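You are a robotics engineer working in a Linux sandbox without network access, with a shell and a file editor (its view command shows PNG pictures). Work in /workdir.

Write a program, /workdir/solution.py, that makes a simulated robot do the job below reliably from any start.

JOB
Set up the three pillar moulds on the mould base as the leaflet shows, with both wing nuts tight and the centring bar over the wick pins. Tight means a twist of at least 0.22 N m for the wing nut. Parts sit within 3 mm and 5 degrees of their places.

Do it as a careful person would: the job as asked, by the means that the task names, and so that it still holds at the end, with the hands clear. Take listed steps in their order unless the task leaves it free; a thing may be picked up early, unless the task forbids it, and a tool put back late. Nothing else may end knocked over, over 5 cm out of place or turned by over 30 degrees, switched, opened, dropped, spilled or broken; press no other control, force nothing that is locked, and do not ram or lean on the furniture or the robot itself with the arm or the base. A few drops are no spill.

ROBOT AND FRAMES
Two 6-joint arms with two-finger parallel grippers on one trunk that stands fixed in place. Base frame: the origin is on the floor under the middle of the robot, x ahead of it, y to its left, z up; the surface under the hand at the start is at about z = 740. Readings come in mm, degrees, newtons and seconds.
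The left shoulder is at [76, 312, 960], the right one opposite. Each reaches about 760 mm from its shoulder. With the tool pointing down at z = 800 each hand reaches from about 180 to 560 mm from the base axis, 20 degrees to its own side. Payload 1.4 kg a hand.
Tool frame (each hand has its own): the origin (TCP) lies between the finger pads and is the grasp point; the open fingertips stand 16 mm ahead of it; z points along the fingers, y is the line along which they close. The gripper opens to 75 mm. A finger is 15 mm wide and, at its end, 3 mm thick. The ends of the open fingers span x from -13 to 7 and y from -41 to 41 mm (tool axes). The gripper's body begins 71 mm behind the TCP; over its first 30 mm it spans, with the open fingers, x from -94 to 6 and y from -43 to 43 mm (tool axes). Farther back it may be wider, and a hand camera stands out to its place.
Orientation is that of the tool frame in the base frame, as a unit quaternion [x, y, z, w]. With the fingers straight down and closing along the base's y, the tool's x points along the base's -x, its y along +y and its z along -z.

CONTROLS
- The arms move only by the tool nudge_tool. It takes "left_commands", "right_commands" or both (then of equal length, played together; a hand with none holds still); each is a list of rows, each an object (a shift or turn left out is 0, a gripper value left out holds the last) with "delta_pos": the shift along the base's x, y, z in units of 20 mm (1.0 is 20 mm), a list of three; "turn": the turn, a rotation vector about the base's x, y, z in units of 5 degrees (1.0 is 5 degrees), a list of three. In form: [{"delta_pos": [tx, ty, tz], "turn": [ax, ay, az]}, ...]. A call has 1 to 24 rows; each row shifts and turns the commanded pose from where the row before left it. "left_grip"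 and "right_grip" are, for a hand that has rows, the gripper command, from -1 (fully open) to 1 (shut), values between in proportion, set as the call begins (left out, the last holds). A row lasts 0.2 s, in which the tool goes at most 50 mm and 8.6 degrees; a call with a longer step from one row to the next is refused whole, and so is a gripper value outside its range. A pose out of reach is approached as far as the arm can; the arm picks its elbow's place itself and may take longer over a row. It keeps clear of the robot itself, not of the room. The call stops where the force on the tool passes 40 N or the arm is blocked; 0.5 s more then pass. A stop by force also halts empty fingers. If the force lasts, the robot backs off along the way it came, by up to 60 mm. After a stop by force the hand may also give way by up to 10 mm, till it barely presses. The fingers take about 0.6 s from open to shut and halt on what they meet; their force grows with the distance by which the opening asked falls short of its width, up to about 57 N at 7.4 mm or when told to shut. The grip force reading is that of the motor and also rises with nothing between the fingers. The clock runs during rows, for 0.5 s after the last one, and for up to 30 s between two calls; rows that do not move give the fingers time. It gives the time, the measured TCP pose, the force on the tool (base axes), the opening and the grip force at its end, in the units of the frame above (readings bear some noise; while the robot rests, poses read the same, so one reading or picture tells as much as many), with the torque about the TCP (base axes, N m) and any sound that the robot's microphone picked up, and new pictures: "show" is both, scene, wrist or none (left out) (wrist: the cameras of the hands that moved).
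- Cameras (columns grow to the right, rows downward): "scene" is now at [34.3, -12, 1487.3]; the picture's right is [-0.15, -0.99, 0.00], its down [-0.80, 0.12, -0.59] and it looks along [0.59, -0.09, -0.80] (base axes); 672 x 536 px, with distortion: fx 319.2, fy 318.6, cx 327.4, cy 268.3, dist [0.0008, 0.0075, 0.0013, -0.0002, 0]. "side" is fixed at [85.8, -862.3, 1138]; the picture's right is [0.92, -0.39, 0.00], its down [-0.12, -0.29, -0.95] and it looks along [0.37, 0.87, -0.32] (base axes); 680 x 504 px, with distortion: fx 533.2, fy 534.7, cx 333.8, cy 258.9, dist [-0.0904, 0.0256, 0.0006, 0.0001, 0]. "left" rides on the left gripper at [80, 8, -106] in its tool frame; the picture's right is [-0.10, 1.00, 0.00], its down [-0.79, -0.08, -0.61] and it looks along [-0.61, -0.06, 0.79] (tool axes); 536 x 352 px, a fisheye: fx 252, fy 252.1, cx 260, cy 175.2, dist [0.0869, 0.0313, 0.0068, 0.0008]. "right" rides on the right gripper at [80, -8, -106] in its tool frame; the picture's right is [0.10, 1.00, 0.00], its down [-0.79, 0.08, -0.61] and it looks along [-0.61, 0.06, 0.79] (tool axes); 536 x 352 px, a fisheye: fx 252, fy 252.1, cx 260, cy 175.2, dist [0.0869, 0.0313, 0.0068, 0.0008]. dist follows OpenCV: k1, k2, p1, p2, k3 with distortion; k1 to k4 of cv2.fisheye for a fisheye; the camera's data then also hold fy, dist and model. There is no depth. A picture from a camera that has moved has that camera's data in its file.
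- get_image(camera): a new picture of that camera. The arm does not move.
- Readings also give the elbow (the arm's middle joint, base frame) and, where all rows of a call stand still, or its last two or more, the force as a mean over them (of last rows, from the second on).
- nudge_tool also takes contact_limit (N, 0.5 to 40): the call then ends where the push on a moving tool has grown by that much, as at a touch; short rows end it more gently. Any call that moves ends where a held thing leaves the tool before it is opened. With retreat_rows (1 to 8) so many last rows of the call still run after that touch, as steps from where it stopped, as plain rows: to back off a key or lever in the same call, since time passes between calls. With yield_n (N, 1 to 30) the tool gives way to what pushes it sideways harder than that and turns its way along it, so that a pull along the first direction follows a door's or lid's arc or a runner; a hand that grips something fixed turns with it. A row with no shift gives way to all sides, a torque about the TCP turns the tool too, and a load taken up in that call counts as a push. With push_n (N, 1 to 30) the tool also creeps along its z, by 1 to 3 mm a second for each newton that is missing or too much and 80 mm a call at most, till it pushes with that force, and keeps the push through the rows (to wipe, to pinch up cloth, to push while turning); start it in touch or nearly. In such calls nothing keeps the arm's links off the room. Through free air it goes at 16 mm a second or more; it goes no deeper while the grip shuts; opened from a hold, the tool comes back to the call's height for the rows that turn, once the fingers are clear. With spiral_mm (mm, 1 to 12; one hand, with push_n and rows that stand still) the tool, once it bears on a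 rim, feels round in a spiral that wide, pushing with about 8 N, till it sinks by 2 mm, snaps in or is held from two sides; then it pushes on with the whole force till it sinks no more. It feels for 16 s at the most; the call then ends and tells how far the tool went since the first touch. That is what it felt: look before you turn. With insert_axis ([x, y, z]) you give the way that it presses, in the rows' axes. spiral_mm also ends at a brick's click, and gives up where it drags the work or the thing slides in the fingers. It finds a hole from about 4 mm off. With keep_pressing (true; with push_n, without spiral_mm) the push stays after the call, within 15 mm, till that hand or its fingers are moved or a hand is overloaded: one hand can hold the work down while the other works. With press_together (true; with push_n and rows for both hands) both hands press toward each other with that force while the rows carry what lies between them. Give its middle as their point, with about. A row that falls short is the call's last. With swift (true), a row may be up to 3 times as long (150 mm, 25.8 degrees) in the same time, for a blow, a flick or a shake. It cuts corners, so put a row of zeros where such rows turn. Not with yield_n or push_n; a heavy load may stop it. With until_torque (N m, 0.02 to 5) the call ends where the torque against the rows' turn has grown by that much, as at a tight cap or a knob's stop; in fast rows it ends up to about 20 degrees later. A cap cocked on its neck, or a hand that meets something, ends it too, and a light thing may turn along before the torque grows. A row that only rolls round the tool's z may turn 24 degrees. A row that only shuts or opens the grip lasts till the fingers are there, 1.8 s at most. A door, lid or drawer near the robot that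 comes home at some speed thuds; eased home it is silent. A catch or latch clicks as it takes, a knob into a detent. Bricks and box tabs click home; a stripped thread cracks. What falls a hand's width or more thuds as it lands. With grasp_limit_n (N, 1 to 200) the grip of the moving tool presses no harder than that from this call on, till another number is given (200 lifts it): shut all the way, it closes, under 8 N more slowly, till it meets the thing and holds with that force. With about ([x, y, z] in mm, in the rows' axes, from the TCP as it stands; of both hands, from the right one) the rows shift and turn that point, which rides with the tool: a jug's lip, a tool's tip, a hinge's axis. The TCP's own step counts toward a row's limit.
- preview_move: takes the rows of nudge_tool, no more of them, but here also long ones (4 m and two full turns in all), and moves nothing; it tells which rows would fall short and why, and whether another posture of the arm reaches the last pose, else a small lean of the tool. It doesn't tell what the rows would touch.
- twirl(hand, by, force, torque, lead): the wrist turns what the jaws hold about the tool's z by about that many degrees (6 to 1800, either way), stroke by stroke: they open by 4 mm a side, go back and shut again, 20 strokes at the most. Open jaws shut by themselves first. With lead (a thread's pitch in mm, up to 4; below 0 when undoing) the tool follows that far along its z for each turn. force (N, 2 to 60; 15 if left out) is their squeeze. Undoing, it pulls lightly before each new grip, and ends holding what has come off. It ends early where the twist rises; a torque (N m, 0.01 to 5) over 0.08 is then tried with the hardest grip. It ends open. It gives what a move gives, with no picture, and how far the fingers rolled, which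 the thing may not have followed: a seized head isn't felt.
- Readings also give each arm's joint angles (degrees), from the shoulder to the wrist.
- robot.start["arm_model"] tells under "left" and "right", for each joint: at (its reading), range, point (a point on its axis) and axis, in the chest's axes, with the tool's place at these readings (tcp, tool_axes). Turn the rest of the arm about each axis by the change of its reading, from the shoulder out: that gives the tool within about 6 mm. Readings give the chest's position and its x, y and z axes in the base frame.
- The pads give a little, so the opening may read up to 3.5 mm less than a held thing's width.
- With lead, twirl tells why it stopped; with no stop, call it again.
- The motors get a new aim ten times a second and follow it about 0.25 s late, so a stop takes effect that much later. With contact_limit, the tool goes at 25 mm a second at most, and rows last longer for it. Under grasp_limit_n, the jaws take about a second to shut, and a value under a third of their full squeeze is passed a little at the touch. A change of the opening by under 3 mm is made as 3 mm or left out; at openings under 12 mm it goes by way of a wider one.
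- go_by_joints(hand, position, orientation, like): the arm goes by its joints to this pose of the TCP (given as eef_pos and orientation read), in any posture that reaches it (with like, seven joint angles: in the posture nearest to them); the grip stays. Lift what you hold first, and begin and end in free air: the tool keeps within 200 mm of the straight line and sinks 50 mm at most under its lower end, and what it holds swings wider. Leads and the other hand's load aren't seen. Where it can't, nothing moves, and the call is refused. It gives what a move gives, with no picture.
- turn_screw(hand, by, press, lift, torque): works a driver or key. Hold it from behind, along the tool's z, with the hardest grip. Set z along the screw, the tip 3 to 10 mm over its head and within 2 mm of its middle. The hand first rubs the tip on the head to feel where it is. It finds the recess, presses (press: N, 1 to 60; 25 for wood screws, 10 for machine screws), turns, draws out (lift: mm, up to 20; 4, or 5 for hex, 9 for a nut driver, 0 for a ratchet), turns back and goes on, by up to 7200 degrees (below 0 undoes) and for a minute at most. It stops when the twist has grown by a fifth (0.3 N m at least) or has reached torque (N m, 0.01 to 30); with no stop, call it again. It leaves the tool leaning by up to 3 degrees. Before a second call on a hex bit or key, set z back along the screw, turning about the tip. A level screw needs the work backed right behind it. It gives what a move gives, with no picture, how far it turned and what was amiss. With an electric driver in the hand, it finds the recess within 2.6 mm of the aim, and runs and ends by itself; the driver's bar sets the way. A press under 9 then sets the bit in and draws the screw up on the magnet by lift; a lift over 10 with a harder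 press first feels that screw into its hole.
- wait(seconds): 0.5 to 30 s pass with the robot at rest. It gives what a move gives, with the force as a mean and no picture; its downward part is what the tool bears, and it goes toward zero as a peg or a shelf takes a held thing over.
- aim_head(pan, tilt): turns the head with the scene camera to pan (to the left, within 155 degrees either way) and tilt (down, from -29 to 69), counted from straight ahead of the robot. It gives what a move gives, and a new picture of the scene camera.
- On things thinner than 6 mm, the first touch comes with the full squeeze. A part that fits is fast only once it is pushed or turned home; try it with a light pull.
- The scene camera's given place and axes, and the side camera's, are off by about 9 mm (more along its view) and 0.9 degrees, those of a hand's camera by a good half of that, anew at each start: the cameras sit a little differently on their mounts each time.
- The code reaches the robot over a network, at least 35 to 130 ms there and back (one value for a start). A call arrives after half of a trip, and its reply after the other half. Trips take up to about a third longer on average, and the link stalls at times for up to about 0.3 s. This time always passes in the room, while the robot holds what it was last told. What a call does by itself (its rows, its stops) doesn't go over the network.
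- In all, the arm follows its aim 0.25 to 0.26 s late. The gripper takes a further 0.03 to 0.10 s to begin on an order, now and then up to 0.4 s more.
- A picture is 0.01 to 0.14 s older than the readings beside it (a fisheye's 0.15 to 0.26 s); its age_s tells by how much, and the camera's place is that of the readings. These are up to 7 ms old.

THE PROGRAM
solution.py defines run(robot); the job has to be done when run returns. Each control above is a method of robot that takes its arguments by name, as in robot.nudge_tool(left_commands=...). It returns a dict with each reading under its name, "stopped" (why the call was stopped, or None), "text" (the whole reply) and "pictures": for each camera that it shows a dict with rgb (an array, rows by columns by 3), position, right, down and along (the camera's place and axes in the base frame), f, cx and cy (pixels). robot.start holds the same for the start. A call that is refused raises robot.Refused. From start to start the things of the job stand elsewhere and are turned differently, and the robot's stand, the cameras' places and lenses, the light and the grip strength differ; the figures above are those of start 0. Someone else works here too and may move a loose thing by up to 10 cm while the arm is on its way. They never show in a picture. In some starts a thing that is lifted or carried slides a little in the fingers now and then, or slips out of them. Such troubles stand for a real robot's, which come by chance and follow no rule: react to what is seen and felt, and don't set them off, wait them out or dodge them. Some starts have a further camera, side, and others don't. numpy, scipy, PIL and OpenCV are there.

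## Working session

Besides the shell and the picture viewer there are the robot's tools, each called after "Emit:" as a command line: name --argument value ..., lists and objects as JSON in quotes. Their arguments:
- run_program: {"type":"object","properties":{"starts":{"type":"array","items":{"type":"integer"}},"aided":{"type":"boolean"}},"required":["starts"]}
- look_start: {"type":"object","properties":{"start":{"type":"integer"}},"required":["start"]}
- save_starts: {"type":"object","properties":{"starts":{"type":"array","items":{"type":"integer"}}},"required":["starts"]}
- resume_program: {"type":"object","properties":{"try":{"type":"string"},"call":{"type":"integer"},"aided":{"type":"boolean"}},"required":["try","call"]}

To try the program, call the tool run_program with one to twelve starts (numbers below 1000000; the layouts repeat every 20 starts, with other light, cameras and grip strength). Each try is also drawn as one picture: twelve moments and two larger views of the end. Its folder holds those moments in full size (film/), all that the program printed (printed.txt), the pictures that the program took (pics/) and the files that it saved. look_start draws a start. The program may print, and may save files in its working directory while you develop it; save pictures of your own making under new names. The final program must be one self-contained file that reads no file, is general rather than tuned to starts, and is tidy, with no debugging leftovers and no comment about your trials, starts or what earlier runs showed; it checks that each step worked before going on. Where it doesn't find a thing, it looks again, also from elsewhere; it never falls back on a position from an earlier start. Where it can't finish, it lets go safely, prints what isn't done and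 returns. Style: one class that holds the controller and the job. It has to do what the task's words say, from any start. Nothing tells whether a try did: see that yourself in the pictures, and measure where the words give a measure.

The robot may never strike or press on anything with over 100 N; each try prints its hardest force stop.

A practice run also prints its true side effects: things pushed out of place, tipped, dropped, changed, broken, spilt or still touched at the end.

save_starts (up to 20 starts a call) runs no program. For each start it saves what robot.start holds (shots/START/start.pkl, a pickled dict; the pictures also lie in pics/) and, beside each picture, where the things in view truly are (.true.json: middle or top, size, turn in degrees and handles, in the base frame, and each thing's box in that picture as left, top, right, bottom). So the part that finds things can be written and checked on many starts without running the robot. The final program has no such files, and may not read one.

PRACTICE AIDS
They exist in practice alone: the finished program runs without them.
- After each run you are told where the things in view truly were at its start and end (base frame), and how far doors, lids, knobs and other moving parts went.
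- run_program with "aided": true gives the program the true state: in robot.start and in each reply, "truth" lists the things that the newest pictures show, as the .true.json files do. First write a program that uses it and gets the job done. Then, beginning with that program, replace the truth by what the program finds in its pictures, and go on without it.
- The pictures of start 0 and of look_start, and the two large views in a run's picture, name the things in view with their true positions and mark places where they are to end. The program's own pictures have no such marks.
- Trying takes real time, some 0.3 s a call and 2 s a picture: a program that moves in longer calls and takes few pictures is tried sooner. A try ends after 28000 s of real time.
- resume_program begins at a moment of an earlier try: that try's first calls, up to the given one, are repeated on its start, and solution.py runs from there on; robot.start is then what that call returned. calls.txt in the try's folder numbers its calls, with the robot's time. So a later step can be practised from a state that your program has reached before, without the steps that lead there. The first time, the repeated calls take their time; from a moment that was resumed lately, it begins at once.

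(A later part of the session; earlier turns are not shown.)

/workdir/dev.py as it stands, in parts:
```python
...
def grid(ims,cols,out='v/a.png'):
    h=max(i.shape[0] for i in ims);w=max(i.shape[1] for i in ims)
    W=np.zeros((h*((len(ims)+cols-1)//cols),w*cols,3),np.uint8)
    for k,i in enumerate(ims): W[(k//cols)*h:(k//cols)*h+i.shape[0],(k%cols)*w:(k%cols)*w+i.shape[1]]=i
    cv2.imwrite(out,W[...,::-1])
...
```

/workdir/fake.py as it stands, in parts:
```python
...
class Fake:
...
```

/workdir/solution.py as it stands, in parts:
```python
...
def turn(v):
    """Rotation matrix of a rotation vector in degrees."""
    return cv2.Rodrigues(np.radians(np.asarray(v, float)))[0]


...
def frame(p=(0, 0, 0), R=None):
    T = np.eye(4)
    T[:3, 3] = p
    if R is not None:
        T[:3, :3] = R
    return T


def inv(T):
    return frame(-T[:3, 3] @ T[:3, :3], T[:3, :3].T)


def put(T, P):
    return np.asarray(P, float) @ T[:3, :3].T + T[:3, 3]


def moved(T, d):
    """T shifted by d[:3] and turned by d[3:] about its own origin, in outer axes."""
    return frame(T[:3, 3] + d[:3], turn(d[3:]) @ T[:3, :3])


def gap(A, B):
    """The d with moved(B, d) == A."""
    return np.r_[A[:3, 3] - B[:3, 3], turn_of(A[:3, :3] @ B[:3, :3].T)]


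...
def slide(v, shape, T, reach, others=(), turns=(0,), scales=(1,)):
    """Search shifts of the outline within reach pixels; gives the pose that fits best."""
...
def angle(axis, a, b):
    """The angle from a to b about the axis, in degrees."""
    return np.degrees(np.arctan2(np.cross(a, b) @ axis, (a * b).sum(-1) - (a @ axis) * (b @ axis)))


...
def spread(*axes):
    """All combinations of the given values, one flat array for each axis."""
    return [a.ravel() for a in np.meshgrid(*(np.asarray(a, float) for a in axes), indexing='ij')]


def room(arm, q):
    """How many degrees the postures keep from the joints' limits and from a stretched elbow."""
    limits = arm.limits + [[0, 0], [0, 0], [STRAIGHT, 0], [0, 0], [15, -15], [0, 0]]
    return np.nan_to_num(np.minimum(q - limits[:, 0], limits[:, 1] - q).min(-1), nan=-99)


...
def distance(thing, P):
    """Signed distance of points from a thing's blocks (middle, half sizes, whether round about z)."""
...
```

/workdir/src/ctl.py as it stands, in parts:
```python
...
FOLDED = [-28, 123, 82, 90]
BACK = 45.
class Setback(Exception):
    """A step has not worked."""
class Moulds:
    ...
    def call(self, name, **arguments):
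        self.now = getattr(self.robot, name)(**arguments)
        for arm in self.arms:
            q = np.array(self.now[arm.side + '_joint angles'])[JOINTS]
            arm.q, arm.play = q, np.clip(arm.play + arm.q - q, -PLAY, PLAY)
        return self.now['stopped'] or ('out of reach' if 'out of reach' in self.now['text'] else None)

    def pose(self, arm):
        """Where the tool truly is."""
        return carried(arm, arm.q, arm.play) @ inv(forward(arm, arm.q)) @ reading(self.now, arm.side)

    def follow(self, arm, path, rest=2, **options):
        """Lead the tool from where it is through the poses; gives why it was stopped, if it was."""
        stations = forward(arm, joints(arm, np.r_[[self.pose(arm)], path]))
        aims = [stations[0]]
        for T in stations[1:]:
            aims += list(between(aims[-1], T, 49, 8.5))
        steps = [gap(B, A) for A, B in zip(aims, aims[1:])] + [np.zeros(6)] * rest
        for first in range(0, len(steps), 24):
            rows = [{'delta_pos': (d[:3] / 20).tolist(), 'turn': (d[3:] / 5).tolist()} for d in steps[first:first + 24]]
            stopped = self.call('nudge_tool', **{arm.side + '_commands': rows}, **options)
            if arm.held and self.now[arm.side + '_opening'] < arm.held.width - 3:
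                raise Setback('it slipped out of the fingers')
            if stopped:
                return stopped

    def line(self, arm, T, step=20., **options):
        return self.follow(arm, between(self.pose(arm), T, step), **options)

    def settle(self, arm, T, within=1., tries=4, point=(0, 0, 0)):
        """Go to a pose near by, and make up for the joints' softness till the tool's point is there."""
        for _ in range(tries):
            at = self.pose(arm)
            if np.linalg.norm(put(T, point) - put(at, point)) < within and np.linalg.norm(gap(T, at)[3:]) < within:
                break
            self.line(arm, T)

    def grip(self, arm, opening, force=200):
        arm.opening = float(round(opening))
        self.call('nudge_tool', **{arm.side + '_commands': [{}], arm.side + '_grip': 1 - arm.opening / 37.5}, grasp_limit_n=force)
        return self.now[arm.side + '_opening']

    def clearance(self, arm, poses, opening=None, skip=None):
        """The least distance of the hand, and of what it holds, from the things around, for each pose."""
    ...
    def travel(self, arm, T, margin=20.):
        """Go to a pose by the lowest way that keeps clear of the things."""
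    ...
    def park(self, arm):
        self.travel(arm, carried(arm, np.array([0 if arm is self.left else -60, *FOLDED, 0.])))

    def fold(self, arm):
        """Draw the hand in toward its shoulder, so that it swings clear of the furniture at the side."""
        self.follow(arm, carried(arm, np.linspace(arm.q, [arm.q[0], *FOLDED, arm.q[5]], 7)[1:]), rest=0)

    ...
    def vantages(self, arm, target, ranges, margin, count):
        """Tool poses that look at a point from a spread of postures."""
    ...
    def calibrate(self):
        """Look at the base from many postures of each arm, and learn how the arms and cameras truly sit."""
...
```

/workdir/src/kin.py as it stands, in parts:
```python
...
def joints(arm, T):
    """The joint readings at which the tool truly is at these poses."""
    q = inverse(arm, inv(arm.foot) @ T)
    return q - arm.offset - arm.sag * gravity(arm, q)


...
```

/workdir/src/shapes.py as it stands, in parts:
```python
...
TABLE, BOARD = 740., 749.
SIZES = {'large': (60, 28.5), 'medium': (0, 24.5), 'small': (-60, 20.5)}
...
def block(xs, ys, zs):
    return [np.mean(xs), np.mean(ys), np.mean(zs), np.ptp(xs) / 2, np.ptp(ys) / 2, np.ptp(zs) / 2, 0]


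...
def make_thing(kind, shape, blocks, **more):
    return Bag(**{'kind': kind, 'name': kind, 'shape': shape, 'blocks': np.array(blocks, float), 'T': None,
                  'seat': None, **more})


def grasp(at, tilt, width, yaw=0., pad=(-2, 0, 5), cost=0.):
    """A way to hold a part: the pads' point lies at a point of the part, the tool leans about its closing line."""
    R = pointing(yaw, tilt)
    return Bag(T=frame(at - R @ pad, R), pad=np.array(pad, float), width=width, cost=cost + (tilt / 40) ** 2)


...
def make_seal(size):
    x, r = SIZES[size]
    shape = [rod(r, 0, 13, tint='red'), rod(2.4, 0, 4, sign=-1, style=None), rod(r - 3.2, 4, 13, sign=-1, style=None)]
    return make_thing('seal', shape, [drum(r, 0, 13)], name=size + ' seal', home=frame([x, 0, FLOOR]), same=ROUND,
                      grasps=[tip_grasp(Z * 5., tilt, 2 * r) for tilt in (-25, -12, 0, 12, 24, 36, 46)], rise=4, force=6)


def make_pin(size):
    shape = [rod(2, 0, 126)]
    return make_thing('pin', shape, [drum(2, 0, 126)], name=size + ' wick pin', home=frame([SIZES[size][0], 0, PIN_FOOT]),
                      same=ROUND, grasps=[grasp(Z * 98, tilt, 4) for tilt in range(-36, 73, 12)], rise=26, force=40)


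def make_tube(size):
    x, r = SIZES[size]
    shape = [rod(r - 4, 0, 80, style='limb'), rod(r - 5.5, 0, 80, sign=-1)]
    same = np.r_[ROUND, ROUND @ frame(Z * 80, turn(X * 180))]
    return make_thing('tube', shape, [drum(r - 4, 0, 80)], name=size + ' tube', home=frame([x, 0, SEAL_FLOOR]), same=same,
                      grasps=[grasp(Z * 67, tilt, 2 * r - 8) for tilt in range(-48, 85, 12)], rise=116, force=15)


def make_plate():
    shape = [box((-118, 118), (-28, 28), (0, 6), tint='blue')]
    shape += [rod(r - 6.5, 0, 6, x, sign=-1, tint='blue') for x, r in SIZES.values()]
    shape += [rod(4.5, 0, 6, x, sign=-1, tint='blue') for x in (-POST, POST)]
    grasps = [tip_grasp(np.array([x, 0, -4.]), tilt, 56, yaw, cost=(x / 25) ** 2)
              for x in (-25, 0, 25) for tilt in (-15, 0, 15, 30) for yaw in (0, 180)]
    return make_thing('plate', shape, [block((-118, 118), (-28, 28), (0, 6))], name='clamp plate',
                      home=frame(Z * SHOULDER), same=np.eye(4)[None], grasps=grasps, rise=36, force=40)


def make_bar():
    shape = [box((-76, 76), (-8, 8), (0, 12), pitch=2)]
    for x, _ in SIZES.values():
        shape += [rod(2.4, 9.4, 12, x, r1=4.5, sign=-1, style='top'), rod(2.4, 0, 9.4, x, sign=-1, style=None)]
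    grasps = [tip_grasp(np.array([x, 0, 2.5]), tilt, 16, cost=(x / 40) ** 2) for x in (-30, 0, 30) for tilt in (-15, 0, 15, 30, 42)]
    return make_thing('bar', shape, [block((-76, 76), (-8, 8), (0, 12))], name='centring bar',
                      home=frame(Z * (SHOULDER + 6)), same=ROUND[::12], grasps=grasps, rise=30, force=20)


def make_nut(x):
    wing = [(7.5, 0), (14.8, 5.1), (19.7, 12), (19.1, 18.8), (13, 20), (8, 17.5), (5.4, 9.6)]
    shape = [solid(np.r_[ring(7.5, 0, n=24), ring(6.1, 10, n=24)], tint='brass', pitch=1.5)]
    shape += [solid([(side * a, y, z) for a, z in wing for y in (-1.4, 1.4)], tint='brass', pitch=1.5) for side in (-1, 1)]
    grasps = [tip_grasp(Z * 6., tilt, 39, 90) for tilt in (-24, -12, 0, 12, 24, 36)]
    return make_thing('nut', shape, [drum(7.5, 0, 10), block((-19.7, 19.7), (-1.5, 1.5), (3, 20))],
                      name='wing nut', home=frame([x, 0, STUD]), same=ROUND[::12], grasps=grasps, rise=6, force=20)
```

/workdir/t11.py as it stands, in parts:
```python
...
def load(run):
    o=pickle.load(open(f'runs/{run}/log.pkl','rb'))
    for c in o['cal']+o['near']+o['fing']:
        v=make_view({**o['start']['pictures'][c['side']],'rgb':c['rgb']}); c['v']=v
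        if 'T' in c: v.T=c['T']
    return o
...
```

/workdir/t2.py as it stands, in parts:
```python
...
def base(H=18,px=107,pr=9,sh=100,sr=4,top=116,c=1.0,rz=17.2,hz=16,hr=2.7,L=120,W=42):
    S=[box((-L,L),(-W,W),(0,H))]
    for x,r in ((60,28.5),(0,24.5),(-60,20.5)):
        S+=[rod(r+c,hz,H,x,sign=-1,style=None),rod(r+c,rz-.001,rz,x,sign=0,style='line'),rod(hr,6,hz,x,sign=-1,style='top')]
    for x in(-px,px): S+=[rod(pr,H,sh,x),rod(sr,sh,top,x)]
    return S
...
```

```bash
cd /workdir; python - <<'E'
t=open('src/shapes.py').read()
t=t.replace("rise=4, force=6","rise=8, mouth=3, force=6").replace("rise=26, force=40","rise=30, mouth=15, force=40").replace("rise=116, force=15","rise=118, mouth=9, force=15").replace("rise=36, force=40","rise=38, mouth=14, force=40").replace("rise=30, force=20","rise=32, mouth=24, force=20").replace("rise=6, force=20","rise=8, mouth=2, force=20")
open('src/shapes.py','w').write(t)
E
cat > src/job.py <<'E'
from ctl import *
#--
    def around(self, thing):
        """The shapes and poses of the things that may hide a part of this one."""
        return [(t.shape, t.T) for t in self.things
                if t is not thing and t.T is not None and t.shape and distance(t, thing.T[None, :3, 3])[0] < 150]

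    def move_base(self, T):
        self.base.T = T
        for part in self.parts:
            if part.seat is not None:
                part.T = T @ part.seat

    def refit(self, thing, views, reach, doubt, slack=.01):
        others = self.around(thing)
        T = slide(views[-1], thing.shape, thing.T, reach, others)
        return fit(views, thing.shape, T, doubt, others, prior=thing.T, slack=slack)

    def check_base(self, v):
        found = self.refit(self.base, [v], 9, [2, 2, 1, .3, .3, .5])
        if found.score > .4:
            self.move_base(found.T)

    def check_hold(self, arm, v):
        """See how the held part sits in the fingers."""
        held = arm.held
        lever = np.eye(6)
        lever[:3, 3:] = np.radians(np.cross(np.eye(3), held.first[:3, 3] - held.pad)).T
        doubt = lever @ np.diag([1.5, .3, 1.5, .7, 4, .7]) ** 2 @ lever.T
        found = fit([Bag(**{**vars(v), 'T': arm.mount})], held.part.shape, held.T, doubt, reaches=(8, 5, 3, 2, 2), prior=held.first)
        if found.score > .4:
            held.T = found.T
        held.part.T = v.tool @ held.T

    # Planning

    def options(self, arm, part, T, rise):
        """For each grasp of the part at T, how awkward its best tool pose is, and how the part is turned for it."""
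        places = T @ part.same
        poses = places[:, None] @ np.array([g.T for g in part.grasps])
        ways = np.array([poses, poses @ frame(-BACK * Z), frame(rise * Z) @ poses])
        q = joints(arm, ways)
        spare = room(arm, q).min(0)
        widths = np.array([g.width for g in part.grasps])
        free = np.zeros(spare.shape)
        for width in set(widths):
            fine = (spare > 1) & (widths == width)
            if fine.any():
                free[fine] = np.minimum(*(self.clearance(arm, way[fine], min(75, width + 14), part) for way in ways[:2]))
        cost = np.where(free > 0, 12 / np.maximum(spare, 1) + 6 / (abs(free) + .5) + (q[0, ..., 5] / 150) ** 2, np.inf)
        return cost.min(0) + [g.cost / 2 for g in part.grasps], places[cost.argmin(0)]

    def best_move(self, part, starts, ends):
        """The cheapest arm and grasp, from the options of both arms at the start and at the end."""
        cost = np.array([a[0] + b[0] for a, b in zip(starts, ends)])
        i, k = np.unravel_index(cost.argmin(), cost.shape)
        return Bag(cost=cost[i, k], arm=self.arms[i], grasp=part.grasps[k], start=starts[i][1][k], end=ends[i][1][k])

    def spots(self, part):
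        """Free, level places between the part and the base, where it can be stood for another grasp."""
        ends = np.array([board.T[:3, 3] for board in self.boards])
        x, y = spread(ends[:, 0].mean() + np.arange(-100, 131, 23), np.arange(ends[1, 1] - 85, ends[0, 1] + 86, 23))
        P = np.c_[x, y, 0 * x + TABLE]
        r = part.blocks[0, 3]
        fine = np.ones(len(P), bool)
        for board in self.boards:
            inside = (np.array([130, 110]) - abs(put(inv(board.T), P)[:, :2])).min(1)
            P[inside > 0, 2] = BOARD
            fine &= abs(inside) > r + 8
        for thing in self.things:
            if thing is not part and thing.T is not None:
                fine &= distance(thing, P + Z * 17) > (16 if thing.kind == 'board' else r + 30)
        P = P[fine]
        P = P[np.argsort(np.linalg.norm(P - part.T[:3, 3], axis=1) + np.linalg.norm(P - self.base.T[:3, 3], axis=1))]
        chosen = []
        for p in P:
            if len(chosen) < 16 and all(np.linalg.norm(p - c) > 55 for c in chosen):
                chosen.append(p)
        return [frame(p) for p in chosen]

    def plan(self, part):
        """The next move of a part: straight to its seat if that is easy, else to a spot from which it is."""
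        starts = [self.options(arm, part, part.T, 30) for arm in self.arms]
        homes = [self.options(arm, part, self.base.T @ part.home, part.rise) for arm in self.arms]
        best = self.best_move(part, starts, homes)
        best.final = True
        if best.cost > 9 and part.kind != 'pin':
            for spot in self.spots(part):
                stops = [self.options(arm, part, spot, 30) for arm in self.arms]
                move = self.best_move(part, starts, stops)
                move.cost, move.final = move.cost + self.best_move(part, stops, homes).cost + 1, False
                best = min(best, move, key=lambda m: m.cost)
        if best.cost == np.inf:
            raise Setback('no grasp is in reach')
        return best

    # Handling

    def pick(self, move, part):
        arm, g = move.arm, move.grasp
        part.T, part.seat = move.start, None
        self.grip(arm, min(75, g.width + 16))
        self.travel(arm, part.T @ g.T @ frame(-BACK * Z))
        found = self.refit(part, [self.look(arm)], 14, [6, 6, 2, 2, 2, 2])
        if found.score < .4:
            raise Setback('it is not where it was')
        part.T = found.T
        for back in (22, 8, 0):
            self.line(arm, part.T @ g.T @ frame(-back * Z), 8)
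        self.settle(arm, part.T @ g.T, .8, 2, g.pad)
        width = self.grip(arm, 0, part.force)
        if not -5 < width - g.width < 3:
            raise Setback('the fingers did not close on it')
        at = self.pose(arm)
        d = gap(inv(at) @ part.T @ g.T, frame()) * [1, 0, 1, 0, 1, 0]
        first = moved(frame(), d) @ inv(g.T)
        arm.held = Bag(part=part, T=first, first=first, pad=g.pad, width=width)
        self.line(arm, frame(30 * Z) @ at, 6)

    def release(self, arm):
        held, arm.held = arm.held, None
        held.part.T = self.pose(arm) @ held.T
        self.grip(arm, min(75, held.width + 12))
        self.line(arm, self.pose(arm) @ frame(-BACK * Z), 10)

    def set_down(self, arm, T):
        held = arm.held
        self.travel(arm, frame(25 * Z) @ T @ inv(held.T))
        self.check_hold(arm, self.look(arm))
        for height in (12, 4, -5):
            self.line(arm, frame(height * Z) @ T @ inv(held.T), 3)
        self.release(arm)

    def seat(self, arm, T):
        held, part = arm.held, arm.held.part
        seat = inv(self.base.T) @ T

        def aim(height):
            return frame(height * Z) @ self.base.T @ seat @ inv(held.T)

        def miss():
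            return gap(self.pose(arm) @ held.T, self.base.T @ seat)
        self.travel(arm, aim(part.rise + 8), 15)
        for height in (part.rise + 4, part.mouth + 3):
            self.settle(arm, aim(height), 1, 2, held.T[:3, 3])
            v = self.look(arm)
            self.check_hold(arm, v)
            self.check_base(v)
        self.settle(arm, aim(part.mouth + 2), .4, 4, held.T[:3, 3])
        self.note('hover', miss())
        self.line(arm, aim(-4), 2, contact_limit=8)
        self.note('down', miss())
        if miss()[2] > 1.2:
            self.call('nudge_tool', **{arm.side + '_commands': [{}] * 4}, push_n=8, spiral_mm=3, insert_axis=[0, 0, -1])
            self.note('spiral', miss(), self.now['text'].split('\n')[0])
        v = self.look(arm)
        self.check_hold(arm, v)
        self.check_base(v)
        self.note('seen', miss())
        self.release(arm)
        found = self.refit(part, [self.look(arm)], 6, [2, 2, 1, 2, 2, 2])
        self.note('after', gap(found.T, self.base.T @ seat), found.score)
        part.seat = seat
        self.move_base(self.base.T)

    def inspect(self, part):
        arm = min(self.arms, key=lambda a: np.linalg.norm(a.points[0] - part.T[:3, 3]))
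        self.clear_for(arm)
        views = []
        for T in self.vantages(arm, put(part.T, part.shape[0].centre), (80, 110, 140), 20, 2):
            self.travel(arm, T)
            views.append(self.look(arm))
        part.T = self.refit(part, views, 12, [6, 6, 2, 8, 8, 8], 1.).T

    def clear_for(self, arm):
        other = self.left if arm is self.right else self.right
        if abs(other.q[1:5] - FOLDED).max() > 10:
            self.park(other)

    def install(self, part):
        for _ in range(3):
            self.inspect(part)
            move = self.plan(part)
            self.clear_for(move.arm)
            self.pick(move, part)
            if move.final:
                return self.seat(move.arm, move.end)
            self.set_down(move.arm, move.end)
E
cat > devtail.py <<'E'
import pickle, base64, time as _time, traceback
np.set_printoptions(precision=1, suppress=True, linewidth=200)
LOG, FITS = [], []
_fit = fit
def fit(views, shape, T, doubt, others=(), **k):
    f = _fit(views, shape, T, doubt, others, **k)
    m = Dev.me
    name = next((t.name for t in m.things if t.shape is shape), '?')
    FITS.append(dict(name=name, views=[(getattr(v,'n',-1), getattr(v,'side',''), v.T) for v in views], T0=k.get('prior', T), T1=T, T=f.T, score=f.score, seen=f.seen, doubt=doubt, k=k,
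                     others=[(next((t.name for t in m.things if t.shape is s), '?'), at) for s, at in others]))
    LOG.append(f"   fit#{len(FITS)-1} {name} pic{[getattr(v,'n',-1) for v in views]} score {f.score:.2f} seen {f.seen:.0f} d {gap(f.T, k.get('prior', T))}")
    return f
class Spy:
    def __init__(s, robot): s.r, s.start, s.Refused, s.n, s.last = robot, robot.start, robot.Refused, 0, None
    def __getattr__(s, name):
        def f(**k):
            r = getattr(s.r, name)(**k); s.n += 1; s.last = r
            side = k.get('hand') or k.get('camera') or ('left' if 'left_commands' in k else 'right')
            if name != 'get_image' and side in ('left', 'right'):
                LOG.append(f"{s.n} {r['time']} {name[:5]} {side[0]} n{len(k.get(side+'_commands',[]))} { {a:b for a,b in k.items() if 'commands' not in a} or ''} {np.array(r[side+'_eef_pos'])} F{np.array(r[side+'_force'])} o{r[side+'_opening']} {r['stopped'] or ''}"
                           + ''.join(' | ' + l for l in r['text'].split('\n') if not l.startswith(('time','left_','right_','chest','head pan'))))
            return r
        return f
def truth_pose(t, h):
    R = turn(Z * t['yaw'])
    if t['tilt'] > 45 and 'tube' in t['name']: R = R @ turn(Y * t['tilt'])
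    return frame(t['centre'], R) @ frame(-Z * h / 2)
class Dev(Moulds):
    def __init__(self, robot):
        Dev.me = self; super().__init__(Spy(robot))
    def note(self, *a): LOG.append('>> ' + ' '.join(str(x) for x in a))
    def look(self, arm):
        v = super().look(arm); v.n, v.side = self.robot.n, arm.side
        self.truth = self.robot.last.get('truth'); return v
    def plan(self, part):
        m = super().plan(part); self.note('PLAN', part.name, m.arm.side, 'cost %.1f' % m.cost, 'final', m.final, 'grasp', next(i for i, g in enumerate(part.grasps) if g is m.grasp), m.start[:3, 3], m.end[:3, 3]); return m
    def from_truth(self, truth):
        by = lambda n: [t for t in truth if t['name'] == n]
        self.base.T = truth_pose(by('mould base')[0], 116)
        pins = sorted(by('wick pin'), key=lambda t: t['centre'][1]); P = np.array([t['centre'] for t in pins], float)
        yaw = angle(Z, Y, P[-1] - P[0]); self.boards[0].T = frame([*P.mean(0)[:2], 740], turn(Z * yaw)) @ frame(-91.5 * X)
        pl = by('clamp plate')[0]; self.plate.T = truth_pose(pl, 6); self.boards[1].T = frame([*pl['centre'][:2], 740], turn(Z * pl['yaw'])) @ frame(26 * Y)
        for p, t in zip(self.pins, pins): p.T = truth_pose(t, 126)
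        for n, s, u in zip(SIZES, self.seals, self.tubes):
            s.T = truth_pose(by(n + ' seal')[0], 13); u.T = truth_pose(by(n + ' mould tube')[0], 80)
        self.bar.T = truth_pose(by('centring bar')[0], 12)
        for p, t in zip(self.nuts, by('wing nut')): p.T = truth_pose(t, 20)
        px, py = P.mean(0)[:2]
        self.things += [make_thing('wall', None, [block((0, 200), (-600, 600), (0, 300))], T=frame([px + 110, 0, 740], turn(Y * 15))),
                        make_thing('wall', None, [block((-200, 150), (-500, 500), (800, 890)), block((-200, px - 150), (py + 350, 1200), (700, 1500))], T=frame())]
    def state(self):
        return pickle.dumps(dict(n=self.robot.n, errors=self.errors, things=[(t.T, t.seat, None if t.shape else t.blocks) for t in self.things],
                                 arms=[{k: v for k, v in vars(a).items() if k not in ('marks', 'sights', 'held')} for a in self.arms]))
    def restore(self, blob):
        s = pickle.loads(base64.b64decode(blob)); self.robot.n, self.errors = s['n'], s['errors']
        for i, (T, seat, blocks) in enumerate(s['things']):
            if i >= len(self.things): self.things.append(make_thing('wall', None, blocks))
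            self.things[i].T, self.things[i].seat = T, seat
        for a, d in zip(self.arms, s['arms']): vars(a).update(d)
    def mark(self, label):
        self.call('wait', seconds=.5); LOG.append(f'== MARK {label} call {self.robot.n}'); open(f'state{self.robot.n}.pkl', 'wb').write(self.state())
def run(robot):
    t0 = _time.time()
    if STATE:
        s = pickle.loads(base64.b64decode(STATE)); robot.start = {**pickle.loads(base64.b64decode(START)), **{k: v for k, v in robot.start.items() if k != 'pictures'}}
        for p in robot.start['pictures'].values(): p['rgb'] = np.full((352, 536, 3), 100, np.uint8)
    open('start.pkl', 'wb').write(pickle.dumps({**robot.start, 'truth': None, 'pictures': {c: {k: v for k, v in p.items() if k != 'rgb'} for c, p in robot.start['pictures'].items()}}))
    m = Dev(robot)
    if STATE: m.restore(STATE)
    try:
        script(m)
    except Exception:
        print(traceback.format_exc()[-700:])
    open('log.txt', 'w').write('\n'.join(LOG) + '\n'); pickle.dump(FITS, open('fits.pkl', 'wb'))
    print('calls', m.robot.n, 'real', round(_time.time() - t0))
E
cat > mk.py <<'E'
# mk.py script.py [run call]
import sys,base64
def body(f):
    t=open(f).read(); return (t.split('#--\n',1)[1] if '#--\n' in t else t).strip('\n')
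main='\n\n\n'.join(body('src/'+f+'.py') for f in ('vis','kin','shapes','ctl'))+'\n\n'+body('src/job.py')
st='STATE = START = None'
if len(sys.argv)>2:
    b=lambda f:base64.b64encode(open(f'runs/{sys.argv[2]}/{f}.pkl','rb').read()).decode()
    st=f"STATE = '{b('state'+sys.argv[3])}'\nSTART = '{b('start')}'"
open('solution.py','w').write(main+'\n\n\n'+st+'\n'+body('devtail.py')+'\n'+body(sys.argv[1])+'\n')
E
cat > s1.py <<'E'
def script(m):
    if not STATE:
        m.fold(m.left)
        for a in m.arms: m.park(a)
        m.call('aim_head', pan=-8, tilt=58); m.from_truth(m.now['truth'])
        m.calibrate(); m.note(m.errors[:4], '\n', m.errors[4:].reshape(2, 24))
    for p in m.seals + m.pins[:1]:
        if p.seat is None:
            m.mark(p.name); m.install(p)
E
python mk.py s1.py; cat > t_plan.py <<'E'
import solution as S, pickle, json, sys, time, numpy as np
from fake import Fake
for i in range(20):
    f=Fake(i); m=S.Dev(f)
    tr={}
    for cam in('scene','side','left','right'):
        try:
            for t in json.load(open(f'shots/{i}/pics/000_{cam}.true.json'))['things']: tr[t['name'],tuple(t['centre'])]=t
        except FileNotFoundError: pass
    try: m.from_truth(list(tr.values()))
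    except Exception as e: print(i,'no truth',e); continue
    out=[]; t0=time.time()
    for p in m.parts:
        if p.kind=='seal': p.T=p.T+np.diag([0,0,0,0]); p.T[2,3]=749
        if p.kind=='nut': p.T[2,3]=max(p.T[2,3],749)
        if p.kind=='bar': p.T[2,3]=max(p.T[2,3],749)
    for p in m.parts:
        try:
            mv=m.plan(p); tilt=np.degrees(np.arccos(-mv.grasp.T[2,2]))
            out.append(f"{p.kind[:2]}:{mv.arm.side[0]}{mv.cost:.0f}{'' if mv.final else '*'}/{tilt:.0f}")
        except S.Setback: out.append(p.kind[:2]+':XXX')
        p.seat=p.home; m.move_base(m.base.T)
    print(i,' '.join(out),round(time.time()-t0))
E
python t_plan.py
```

```text
0 se:l4/12 se:r3/12 se:XXX pi:l1/24 pi:l2/24 pi:l2/36 tu:l2/24 tu:l7*/48 tu:r5/48 pl:XXX nu:r3/12 nu:r2/12 ba:r3/15 3
1 se:l4/12 se:r4/12 se:r5/36 pi:l1/24 pi:l1/24 pi:l2/36 tu:l2/24 tu:l2/24 tu:r2/36 pl:r4/0 nu:r3/12 nu:r2/12 ba:r3/15 1
2 se:l4/12 se:l4/24 se:XXX pi:l2/24 pi:l2/24 pi:l2/24 tu:l2/24 tu:l2/24 tu:r2/36 pl:XXX nu:r3/24 nu:r2/12 ba:r3/15 2
3 se:r6/46 se:r4/24 se:r4/36 pi:l3/48 pi:l3/48 pi:r6/72 tu:l2/36 tu:l6*/48 tu:r2/36 pl:XXX nu:r3/24 nu:r2/12 ba:r5/42 2
4 se:r5/36 se:r4/12 se:r4/12 pi:l2/36 pi:l2/36 pi:l2/36 tu:r2/24 tu:l6/60 tu:l13/72 pl:r2/15 nu:r2/0 nu:r7*/0 ba:r5/15 3
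5 se:l4/12 se:r4/24 se:r4/36 pi:l1/24 pi:l1/24 pi:l1/24 tu:r2/24 tu:l2/24 tu:r3/24 pl:XXX nu:r3/24 nu:r2/24 ba:r4/15 1
6 se:r5/46 se:r4/36 se:r4/36 pi:l2/36 pi:l2/36 pi:l3/48 tu:l2/36 tu:l4*/24 tu:r4/48 pl:r4/30 nu:r3/24 nu:r3/24 ba:r5/30 2
7 se:r4/12 se:XXX se:XXX pi:l1/24 pi:l1/24 pi:l1/24 tu:r3/36 tu:XXX tu:r12*/72 pl:XXX nu:r6/0 nu:r3/0 ba:r3/15 5
8 se:r6/12 se:r6/46 se:XXX pi:l2/36 pi:l2/36 pi:l3/48 tu:r3/24 tu:r2/12 tu:r3/36 pl:XXX nu:r3/12 nu:r3/12 ba:r3/15 2
9 se:r7/25 se:r4/12 se:r5/36 pi:r2/36 pi:r2/36 pi:r4/48 tu:r2/24 tu:r4/36 tu:l7*/48 pl:XXX nu:XXX nu:r2/0 ba:r3/15 2
10 se:r4/36 se:r4/36 se:r5/46 pi:r3/48 pi:l2/48 pi:l2/36 tu:XXX tu:l8*/48 tu:l2/36 pl:r3/15 nu:r2/24 nu:r3/36 ba:r4/15 3
11 se:l4/12 se:r3/12 se:XXX pi:l1/24 pi:l2/24 pi:l2/36 tu:l2/24 tu:r6/48 tu:XXX pl:XXX nu:r3/24 nu:r3/0 ba:r4/15 3
12 se:r4/36 se:r4/24 se:l8*/12 pi:r2/36 pi:r3/48 pi:l2/36 tu:r2/36 tu:XXX tu:r2/24 pl:r2/15 nu:r3/0 nu:XXX ba:r3/15 3
13 se:l5/12 se:r4/24 se:l5/12 pi:l1/12 pi:l1/12 pi:l1/24 tu:r2/24 tu:l2/24 tu:XXX pl:r2/0 nu:r5/12 nu:r3/12 ba:r3/15 3
14 se:r5/36 se:r4/12 se:r4/12 pi:l2/36 pi:l1/24 pi:l1/24 tu:r2/36 tu:XXX tu:l2/24 pl:r2/15 nu:r2/12 nu:r3/12 ba:r4/15 2
15 se:r5/46 se:r3/24 se:XXX pi:r3/48 pi:l2/36 pi:l1/24 tu:r2/24 tu:l3/36 tu:l5/48 pl:r2/15 nu:r2/12 nu:r2/24 ba:r3/15 2
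16 se:l4/12 se:r3/24 se:r5/36 pi:l1/12 pi:l1/12 pi:l1/24 tu:XXX tu:l2/24 tu:l6/48 pl:r2/15 nu:r2/12 nu:r7*/0 ba:r4/15 2
17 se:l5/36 se:XXX se:l4/12 pi:l2/36 pi:l1/24 pi:l1/24 tu:r8*/60 tu:l3/36 tu:l2/24 pl:r2/15 nu:r3/12 nu:XXX ba:r4/15 2
18 se:l4/12 se:l5/0 se:r5/36 pi:l1/24 pi:l1/24 pi:l2/24 tu:r2/24 tu:l8/48 tu:l2/36 pl:XXX nu:r3/24 nu:r2/24 ba:r4/15 1
19 se:l4/36 se:l4/12 se:l4/12 pi:l1/24 pi:l1/24 pi:l1/12 tu:l2/24 tu:XXX tu:XXX pl:r3/30 nu:r3/12 nu:r7*/12 ba:r5/30 4
```

Emit:
run_program --starts '[1]' --aided true

```text
start 1: the program ran to its end; ended at 136 s after 68 calls; force stops 0; side effects: pm seal2 is still touched; picture: runs/012_start1/film.png
truly, at the start (base frame, mm): mould base middle [382.0, -100.0, 798.0], turned 148.0 degrees; small seal middle [303.0, 169.0, 753.0], turned 103.0 degrees; wick pin middle [530.0, 248.0, 814.0], turned -87.0 degrees; small mould tube middle [485.0, 94.0, 789.0], turned -42.0 degrees; medium seal middle [338.0, 63.0, 755.0], turned 87.0 degrees; wick pin middle [534.0, 178.0, 814.0], turned -87.0 degrees; medium mould tube middle [381.0, 174.0, 789.0], turned 97.0 degrees; large seal middle [311.0, 246.0, 755.0], turned 29.0 degrees; wick pin middle [537.0, 109.0, 814.0], turned -87.0 degrees; large mould tube middle [474.0, 181.0, 789.0], turned 33.0 degrees; clamp plate middle [410.0, -421.0, 761.0], turned 0.0 degrees; centring bar middle [390.0, -549.0, 746.0], turned -169.0 degrees; wing nut middle [311.0, -320.0, 755.0], turned 90.0 degrees; wing nut middle [401.0, -361.0, 755.0], turned -157.0 degrees; black bag middle [140.0, 766.0, 949.0], its own corners [[8.0, 570.0, 948.0], [271.0, 570.0, 951.0], [271.0, 970.0, 948.0], [8.0, 970.0, 948.0]], 100% lying open; clamp board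 middle [410.0, -395.0, 749.0], turned -90.0 degrees
truly, at the end (base frame, mm): mould base middle [382.0, -100.0, 798.0], turned 148.0 degrees; small seal middle [303.0, 169.0, 753.0], turned 103.0 degrees; wick pin middle [530.0, 248.0, 814.0], turned -87.0 degrees; small mould tube middle [485.0, 94.0, 789.0], turned -42.0 degrees; medium seal middle [338.0, 63.0, 755.0], turned 87.0 degrees; wick pin middle [534.0, 178.0, 814.0], turned -87.0 degrees; medium mould tube middle [381.0, 174.0, 789.0], turned 97.0 degrees; large seal middle [311.0, 247.0, 755.0], turned 29.0 degrees; wick pin middle [537.0, 109.0, 814.0], turned -87.0 degrees; large mould tube middle [474.0, 181.0, 789.0], turned 33.0 degrees; clamp plate middle [410.0, -421.0, 761.0], turned 0.0 degrees; centring bar middle [390.0, -549.0, 746.0], turned -169.0 degrees; wing nut middle [311.0, -320.0, 755.0], turned 90.0 degrees; wing nut middle [401.0, -361.0, 755.0], turned -157.0 degrees; seal board middle [442.0, 174.0, 755.0], turned -87.0 degrees; clamp board middle [410.0, -395.0, 749.0], turned -90.0 degrees
Traceback (most recent call last):
  File "solution.py", line 1025, in run
    script(m)
    ~~~~~~^^^
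  File "solution.py", line 1038, in script
    m.mark(p.name); m.install(p)
                    ~~~~~~~~~^^^
  File "solution.py", line 948, in install
    self.pick(move, part)
    ~~~~~~~~~^^^^^^^^^^^^
  File "solution.py", line 876, in pick
    raise Setback('the fingers did not close on it')
<run_path>.Setback: the fingers did not close on it

calls 68 real 114
```

```bash
cd /workdir; grep -v "nudge . n[0-9]*  " runs/012_start1/log.txt | cut -c1-220 | head -60; tail -14 runs/012_start1/log.txt | cut -c1-250
```

```text
4 8.3 aim_h r n0 {'pan': -8, 'tilt': 58} [ 119.3 -398.9  988.7] F[1.1 0.4 0.3] o75.0 
   fit#0 base pic[6] score 0.72 seen 1314 d [ 0.8 -1.  -1.2 -1.4  0.6 -1.6]
   fit#1 base pic[8] score 0.83 seen 1160 d [-4.  -2.7 -4.1 -0.6  2.1  1.7]
   fit#2 base pic[10] score 0.79 seen 1149 d [-0.1  0.9  4.1  0.4  1.1  0.2]
   fit#3 base pic[12] score 0.84 seen 1234 d [0.5 2.8 6.8 0.2 0.1 0.1]
   fit#4 base pic[14] score 0.79 seen 1328 d [ 1.3  3.5  4.1 -0.4 -0.   0.2]
   fit#5 base pic[16] score 0.78 seen 1371 d [-2.5  1.5  3.2 -0.   0.1 -0. ]
   fit#6 base pic[18] score 0.52 seen 1289 d [-0.9 -0.3 -0.1 -0.9  0.6 -0.1]
   fit#7 base pic[20] score 0.83 seen 895 d [-2.2  6.   5.   1.  -0.2 -0.2]
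   fit#8 base pic[22] score 0.72 seen 1218 d [-3.5  2.4  4.8  0.5  0.1 -0.1]
   fit#9 base pic[24] score 0.70 seen 1404 d [-1.1  2.6  5.7  0.3 -0.1 -0. ]
   fit#10 base pic[26] score 0.78 seen 1508 d [ 0.   0.1  5.2 -0.1 -0.3 -0.2]
   fit#11 base pic[28] score 0.79 seen 1473 d [-2.2 -2.   5.2  0.3 -0.  -0. ]
   fit#12 base pic[31] score 0.80 seen 1746 d [-0.1 -1.3  3.1 -0.2  0.3  0. ]
   fit#13 base pic[33] score 0.87 seen 942 d [-0.1  2.1 -2.3  0.8  0.3 -1.4]
   fit#14 base pic[35] score 0.91 seen 768 d [ 2.3 -0.6  5.8  0.2  0.1 -0.7]
   fit#15 base pic[37] score 0.83 seen 1178 d [-0.  -1.4  4.9 -0.3  0.1  0.1]
   fit#16 base pic[39] score 0.79 seen 1776 d [-1.4 -2.2  2.9  0.3  0.2  0.3]
   fit#17 base pic[41] score 0.78 seen 898 d [ 6.1  4.5 -4.3  0.3  0.   0.2]
   fit#18 base pic[43] score 0.83 seen 1307 d [-1.2 -0.9  5.1 -0.4 -0.1  0.1]
   fit#19 base pic[45] score 0.86 seen 991 d [-2.1 -2.4  4.8  0.1 -0.2 -0.1]
   fit#20 base pic[47] score 0.75 seen 1264 d [-3.4 -0.6  3.5  0.   0.1 -0. ]
   fit#21 base pic[49] score 0.78 seen 1243 d [-0.8 -0.1  3.4  0.  -0.7  0. ]
   fit#22 base pic[51] score 0.77 seen 1124 d [ 1.6  0.5  4.1 -0.4 -0.4  0.3]
   fit#23 base pic[53] score 0.80 seen 933 d [-2.9  2.   3.2 -0.  -0.1 -0. ]
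>> [-0.7 -1.2 -0.   0.3] 
 [[-3.1  0.5  3.6 -0.1  0.5 -0.3  0.4  0.5  0.1 -0.   1.6  1.3  0.  -0.   0.   0.1 -0.  -0.1  1.4 -1.3  1.7  0.4  0.  -0. ]
 [-2.2 -3.6  4.4 -0.3 -0.1 -0.3  0.5 -0.3 -0.1 -0.4  1.4 -2.6 -0.   0.   0.   0.2  0.   0.  -1.3  1.5 -1.1 -0.1  0.5  0. ]]
55 114.4 wait r n0 {'seconds': 0.5} [ 117.6 -399.3  990.7] F[ 0.9 -0.7 -0.4] o75.0 
== MARK large seal call 55
   fit#24 large seal pic[57, 59] score 0.86 seen 423 d [-1.3  0.4  1.  -1.2  2.2  1.9]
>> PLAN large seal left cost 4.2 final True grasp 3 [309.7 246.4 749.5] [330.3 -69.6 757. ]
60 121.8 nudge l n1 {'left_grip': -0.9466666666666668, 'grasp_limit_n': 200} [255.8 198.2 870.3] F[ 1.1 -0.2 -1.2] o75.0  | left joints allow a turn about the tool's z of: [70.0, -180.0]
   fit#25 large seal pic[62] score 0.92 seen 248 d [ 0.4  0.2  0.4  0.2 -0.9 -0.1]
68 136.4 nudge l n1 {'left_grip': 1.0, 'grasp_limit_n': 6} [307.1 244.7 769.6] F[-0.2  0.2  0.5] o41.2  | left joints allow a turn about the tool's z of: [150.0, -90.0]
== MARK large seal call 55
56 116.9 nudge l n9  [308.6 245.7 833. ] F[-0.7  0.7  0.7] o75.0  | left joints allow a turn about the tool's z of: [120.0, -120.0]
58 120.8 nudge l n16  [255.9 198.2 870.3] F[ 1.  -0.9  0.5] o75.0  | left joints allow a turn about the tool's z of: [70.0, -180.0]
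   fit#24 large seal pic[57, 59] score 0.86 seen 423 d [-1.3  0.4  1.  -1.2  2.2  1.9]
>> PLAN large seal left cost 4.2 final True grasp 3 [309.7 246.4 749.5] [330.3 -69.6 757. ]
60 121.8 nudge l n1 {'left_grip': -0.9466666666666668, 'grasp_limit_n': 200} [255.8 198.2 870.3] F[ 1.1 -0.2 -1.2] o75.0  | left joints allow a turn about the tool's z of: [70.0, -180.0]
61 126.4 nudge l n20  [301.6 242.6 817.2] F[-1.1  0.2  0.2] o75.0  | left joints allow a turn about the tool's z of: [150.0, -90.0]
   fit#25 large seal pic[62] score 0.92 seen 248 d [ 0.4  0.2  0.4  0.2 -0.9 -0.1]
63 128.3 nudge l n6  [304.4 242.7 791.7] F[-0.2 -1.1  0.5] o75.0  | left joints allow a turn about the tool's z of: [150.0, -90.0]
64 129.7 nudge l n4  [308.3 244.3 777.9] F[ 0.3 -0.8  0.8] o75.0  | left joints allow a turn about the tool's z of: [150.0, -90.0]
65 130.9 nudge l n3  [307.9 245.2 770.1] F[-0.3  0.1  0.3] o75.0  | left joints allow a turn about the tool's z of: [150.0, -90.0]
66 132.1 nudge l n3  [308.6 245.1 769.2] F[ 0.7 -0.2 -0.4] o75.0  | left joints allow a turn about the tool's z of: [150.0, -90.0]
67 133.2 nudge l n3  [307.1 244.8 769.4] F[-0.9  0.1 -0.1] o75.0  | left joints allow a turn about the tool's z of: [150.0, -90.0]
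68 136.4 nudge l n1 {'left_grip': 1.0, 'grasp_limit_n': 6} [307.1 244.7 769.6] F[-0.2  0.2  0.5] o41.2  | left joints allow a turn about the tool's z of: [150.0, -90.0]
```

```bash
cd /workdir; ls runs/012_start1/film runs/012_start1/pics | tail -60 | tr '\n' ' '
```

```text
000_scene.json 000_scene.png 000_side.json 000_side.png 005_scene.json 005_scene.png 007_left.json 007_left.png 010_left.json 010_left.png 012_left.json 012_left.png 015_left.json 015_left.png 017_left.json 017_left.png 020_left.json 020_left.png 022_left.json 022_left.png 025_left.json 025_left.png 028_left.json 028_left.png 030_left.json 030_left.png 033_left.json 033_left.png 035_left.json 035_left.png 039_right.json 039_right.png 042_right.json 042_right.png 044_right.json 044_right.png 047_right.json 047_right.png 049_right.json 049_right.png 052_right.json 052_right.png 055_right.json 055_right.png 057_right.json 057_right.png 060_right.json 060_right.png 063_right.json 063_right.png 065_right.json 065_right.png 068_right.json 068_right.png 073_left.json 073_left.png 076_left.json 076_left.png 079_left.json 079_left.png 
```

View /workdir/runs/012_start1/film.png

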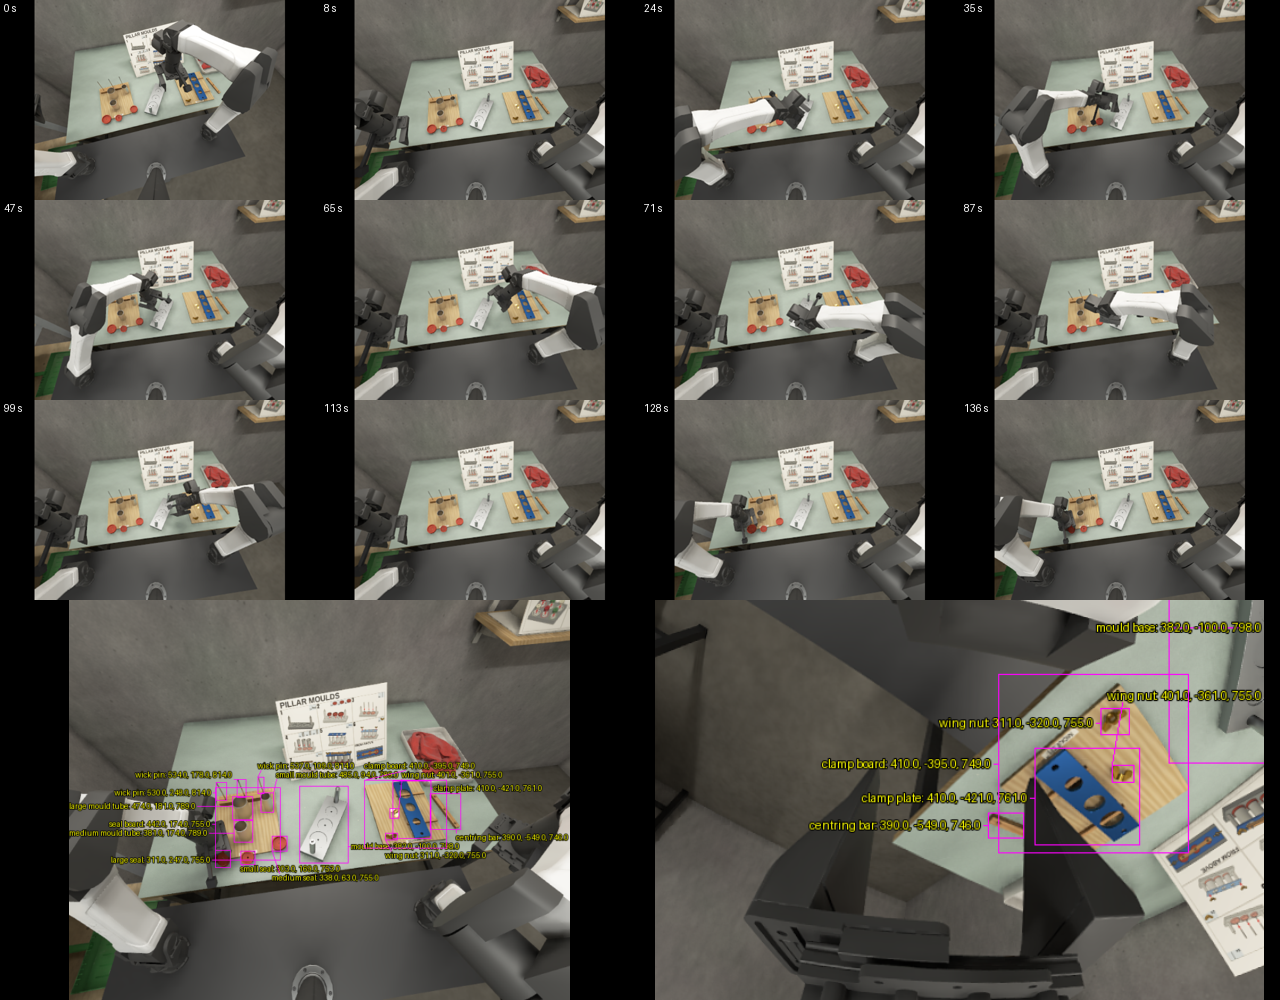

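```bash
cd /workdir; cat > s2.py <<'E'
def script(m):
    a=m.left; m.robot.n=67
    for f in (1,2,4):
        print(f, m.grip(a,0,f), m.now['left_gripper_force']); m.look(a)
        m.line(a,frame(20*Z)@m.pose(a)); print(m.now['left_opening']); m.look(a); print([t['centre'] for t in m.truth if t['name']=='large seal'])
        m.line(a,frame(-20*Z)@m.pose(a)); m.grip(a,70)
    for o in (55,52,49):
        print(o, m.grip(a,o), m.now['left_gripper_force'])
        m.line(a,frame(20*Z)@m.pose(a)); print(m.now['left_opening']); m.look(a); print([t['centre'] for t in m.truth if t['name']=='large seal'])
        m.line(a,frame(-20*Z)@m.pose(a)); m.grip(a,70)
E
python mk.py s2.py 012_start1 55
```

```text
(no output)
```

Emit:
resume_program --try "012_start1" --call 67 --aided true

```text
start 1: the program ran to its end; ended at 172 s after 33 calls; force stops 0; side effects: none; picture: runs/013_start1/film.png
truly, at the start (base frame, mm): mould base middle [382.0, -100.0, 798.0], turned 148.0 degrees; small seal middle [303.0, 169.0, 753.0], turned 103.0 degrees; wick pin middle [530.0, 248.0, 814.0], turned -87.0 degrees; small mould tube middle [485.0, 94.0, 789.0], turned -42.0 degrees; medium seal middle [338.0, 63.0, 755.0], turned 87.0 degrees; wick pin middle [534.0, 178.0, 814.0], turned -87.0 degrees; medium mould tube middle [381.0, 174.0, 789.0], turned 97.0 degrees; large seal middle [311.0, 246.0, 755.0], turned 29.0 degrees; wick pin middle [537.0, 109.0, 814.0], turned -87.0 degrees; large mould tube middle [474.0, 181.0, 789.0], turned 33.0 degrees; clamp plate middle [410.0, -421.0, 761.0], turned 0.0 degrees; centring bar middle [390.0, -549.0, 746.0], turned -169.0 degrees; wing nut middle [311.0, -320.0, 755.0], turned 90.0 degrees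; wing nut middle [401.0, -361.0, 755.0], turned -157.0 degrees; black bag middle [140.0, 766.0, 949.0], its own corners [[8.0, 570.0, 948.0], [271.0, 570.0, 951.0], [271.0, 970.0, 948.0], [8.0, 970.0, 948.0]], 100% lying open; clamp board middle [410.0, -395.0, 749.0], turned -90.0 degrees
truly, at the end (base frame, mm): mould base middle [382.0, -100.0, 798.0], turned 148.0 degrees; small seal middle [303.0, 169.0, 753.0], turned 103.0 degrees; wick pin middle [530.0, 248.0, 814.0], turned -87.0 degrees; small mould tube middle [485.0, 94.0, 789.0], turned -42.0 degrees; medium seal middle [338.0, 63.0, 755.0], turned 87.0 degrees; wick pin middle [534.0, 178.0, 814.0], turned -87.0 degrees; medium mould tube middle [381.0, 174.0, 789.0], turned 97.0 degrees; large seal middle [314.0, 248.0, 755.0], turned 30.0 degrees; wick pin middle [536.0, 109.0, 814.0], turned -87.0 degrees; large mould tube middle [474.0, 181.0, 789.0], turned 33.0 degrees; clamp plate middle [410.0, -421.0, 761.0], turned 0.0 degrees; centring bar middle [390.0, -549.0, 746.0], turned -169.0 degrees; wing nut middle [311.0, -320.0, 755.0], turned 90.0 degrees; wing nut middle [401.0, -361.0, 755.0], turned -157.0 degrees; seal board middle [442.0, 174.0, 755.0], turned -87.0 degrees; clamp board middle [410.0, -395.0, 749.0], turned -90.0 degrees
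1 45.5 0.7
46.0
[[309.0, 247.0, 774.0]]
2 45.8 3.4
45.8
[[310.0, 247.0, 772.0]]
4 43.0 5.3
43.0
[[309.0, 247.0, 773.0]]
55 55.2 0.5
55.2
[[312.0, 247.0, 774.0]]
52 52.2 1.4
52.2
[[311.0, 248.0, 773.0]]
49 48.1 2.1
48.1
[[312.0, 248.0, 771.0]]
calls 100 real 57
```

```bash
cd /workdir; ls runs/013_start1/pics/*.png | tr '\n' ' '; cat > pv.py <<'E'
# pv.py run cols zoom cx cy half files...  : montage of wrist pictures (flipped), cropped
import sys,glob; from dev import *
run=sys.argv[1]; cols=int(sys.argv[2]); z=float(sys.argv[3]); cx,cy,h=map(int,sys.argv[4:7])
fs=sorted(f for f in glob.glob(f'runs/{run}/pics/*.png') if not f.split('/')[-1].startswith('000') and 'scene' not in f)
ims=[]
for i in sys.argv[7:]:
    im=cv2.imread(fs[int(i)])[...,::-1][max(0,cy-h):cy+h,max(0,cx-h):cx+h]; im=cv2.resize(im,None,fx=z,fy=z,interpolation=cv2.INTER_CUBIC)[::-1,::-1].copy(); cv2.putText(im,i,(3,14),0,.5,(255,255,0),1); ims.append(im)
grid(ims,cols)
E
python pv.py 013_start1 3 1.8 265 200 100 -9 -8 -6 -4 -3 -1
```

```text
runs/013_start1/pics/090_left.png runs/013_start1/pics/092_left.png runs/013_start1/pics/096_left.png runs/013_start1/pics/099_left.png runs/013_start1/pics/103_left.png runs/013_start1/pics/105_left.png runs/013_start1/pics/111_left.png runs/013_start1/pics/117_left.png runs/013_start1/pics/123_left.png 
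```

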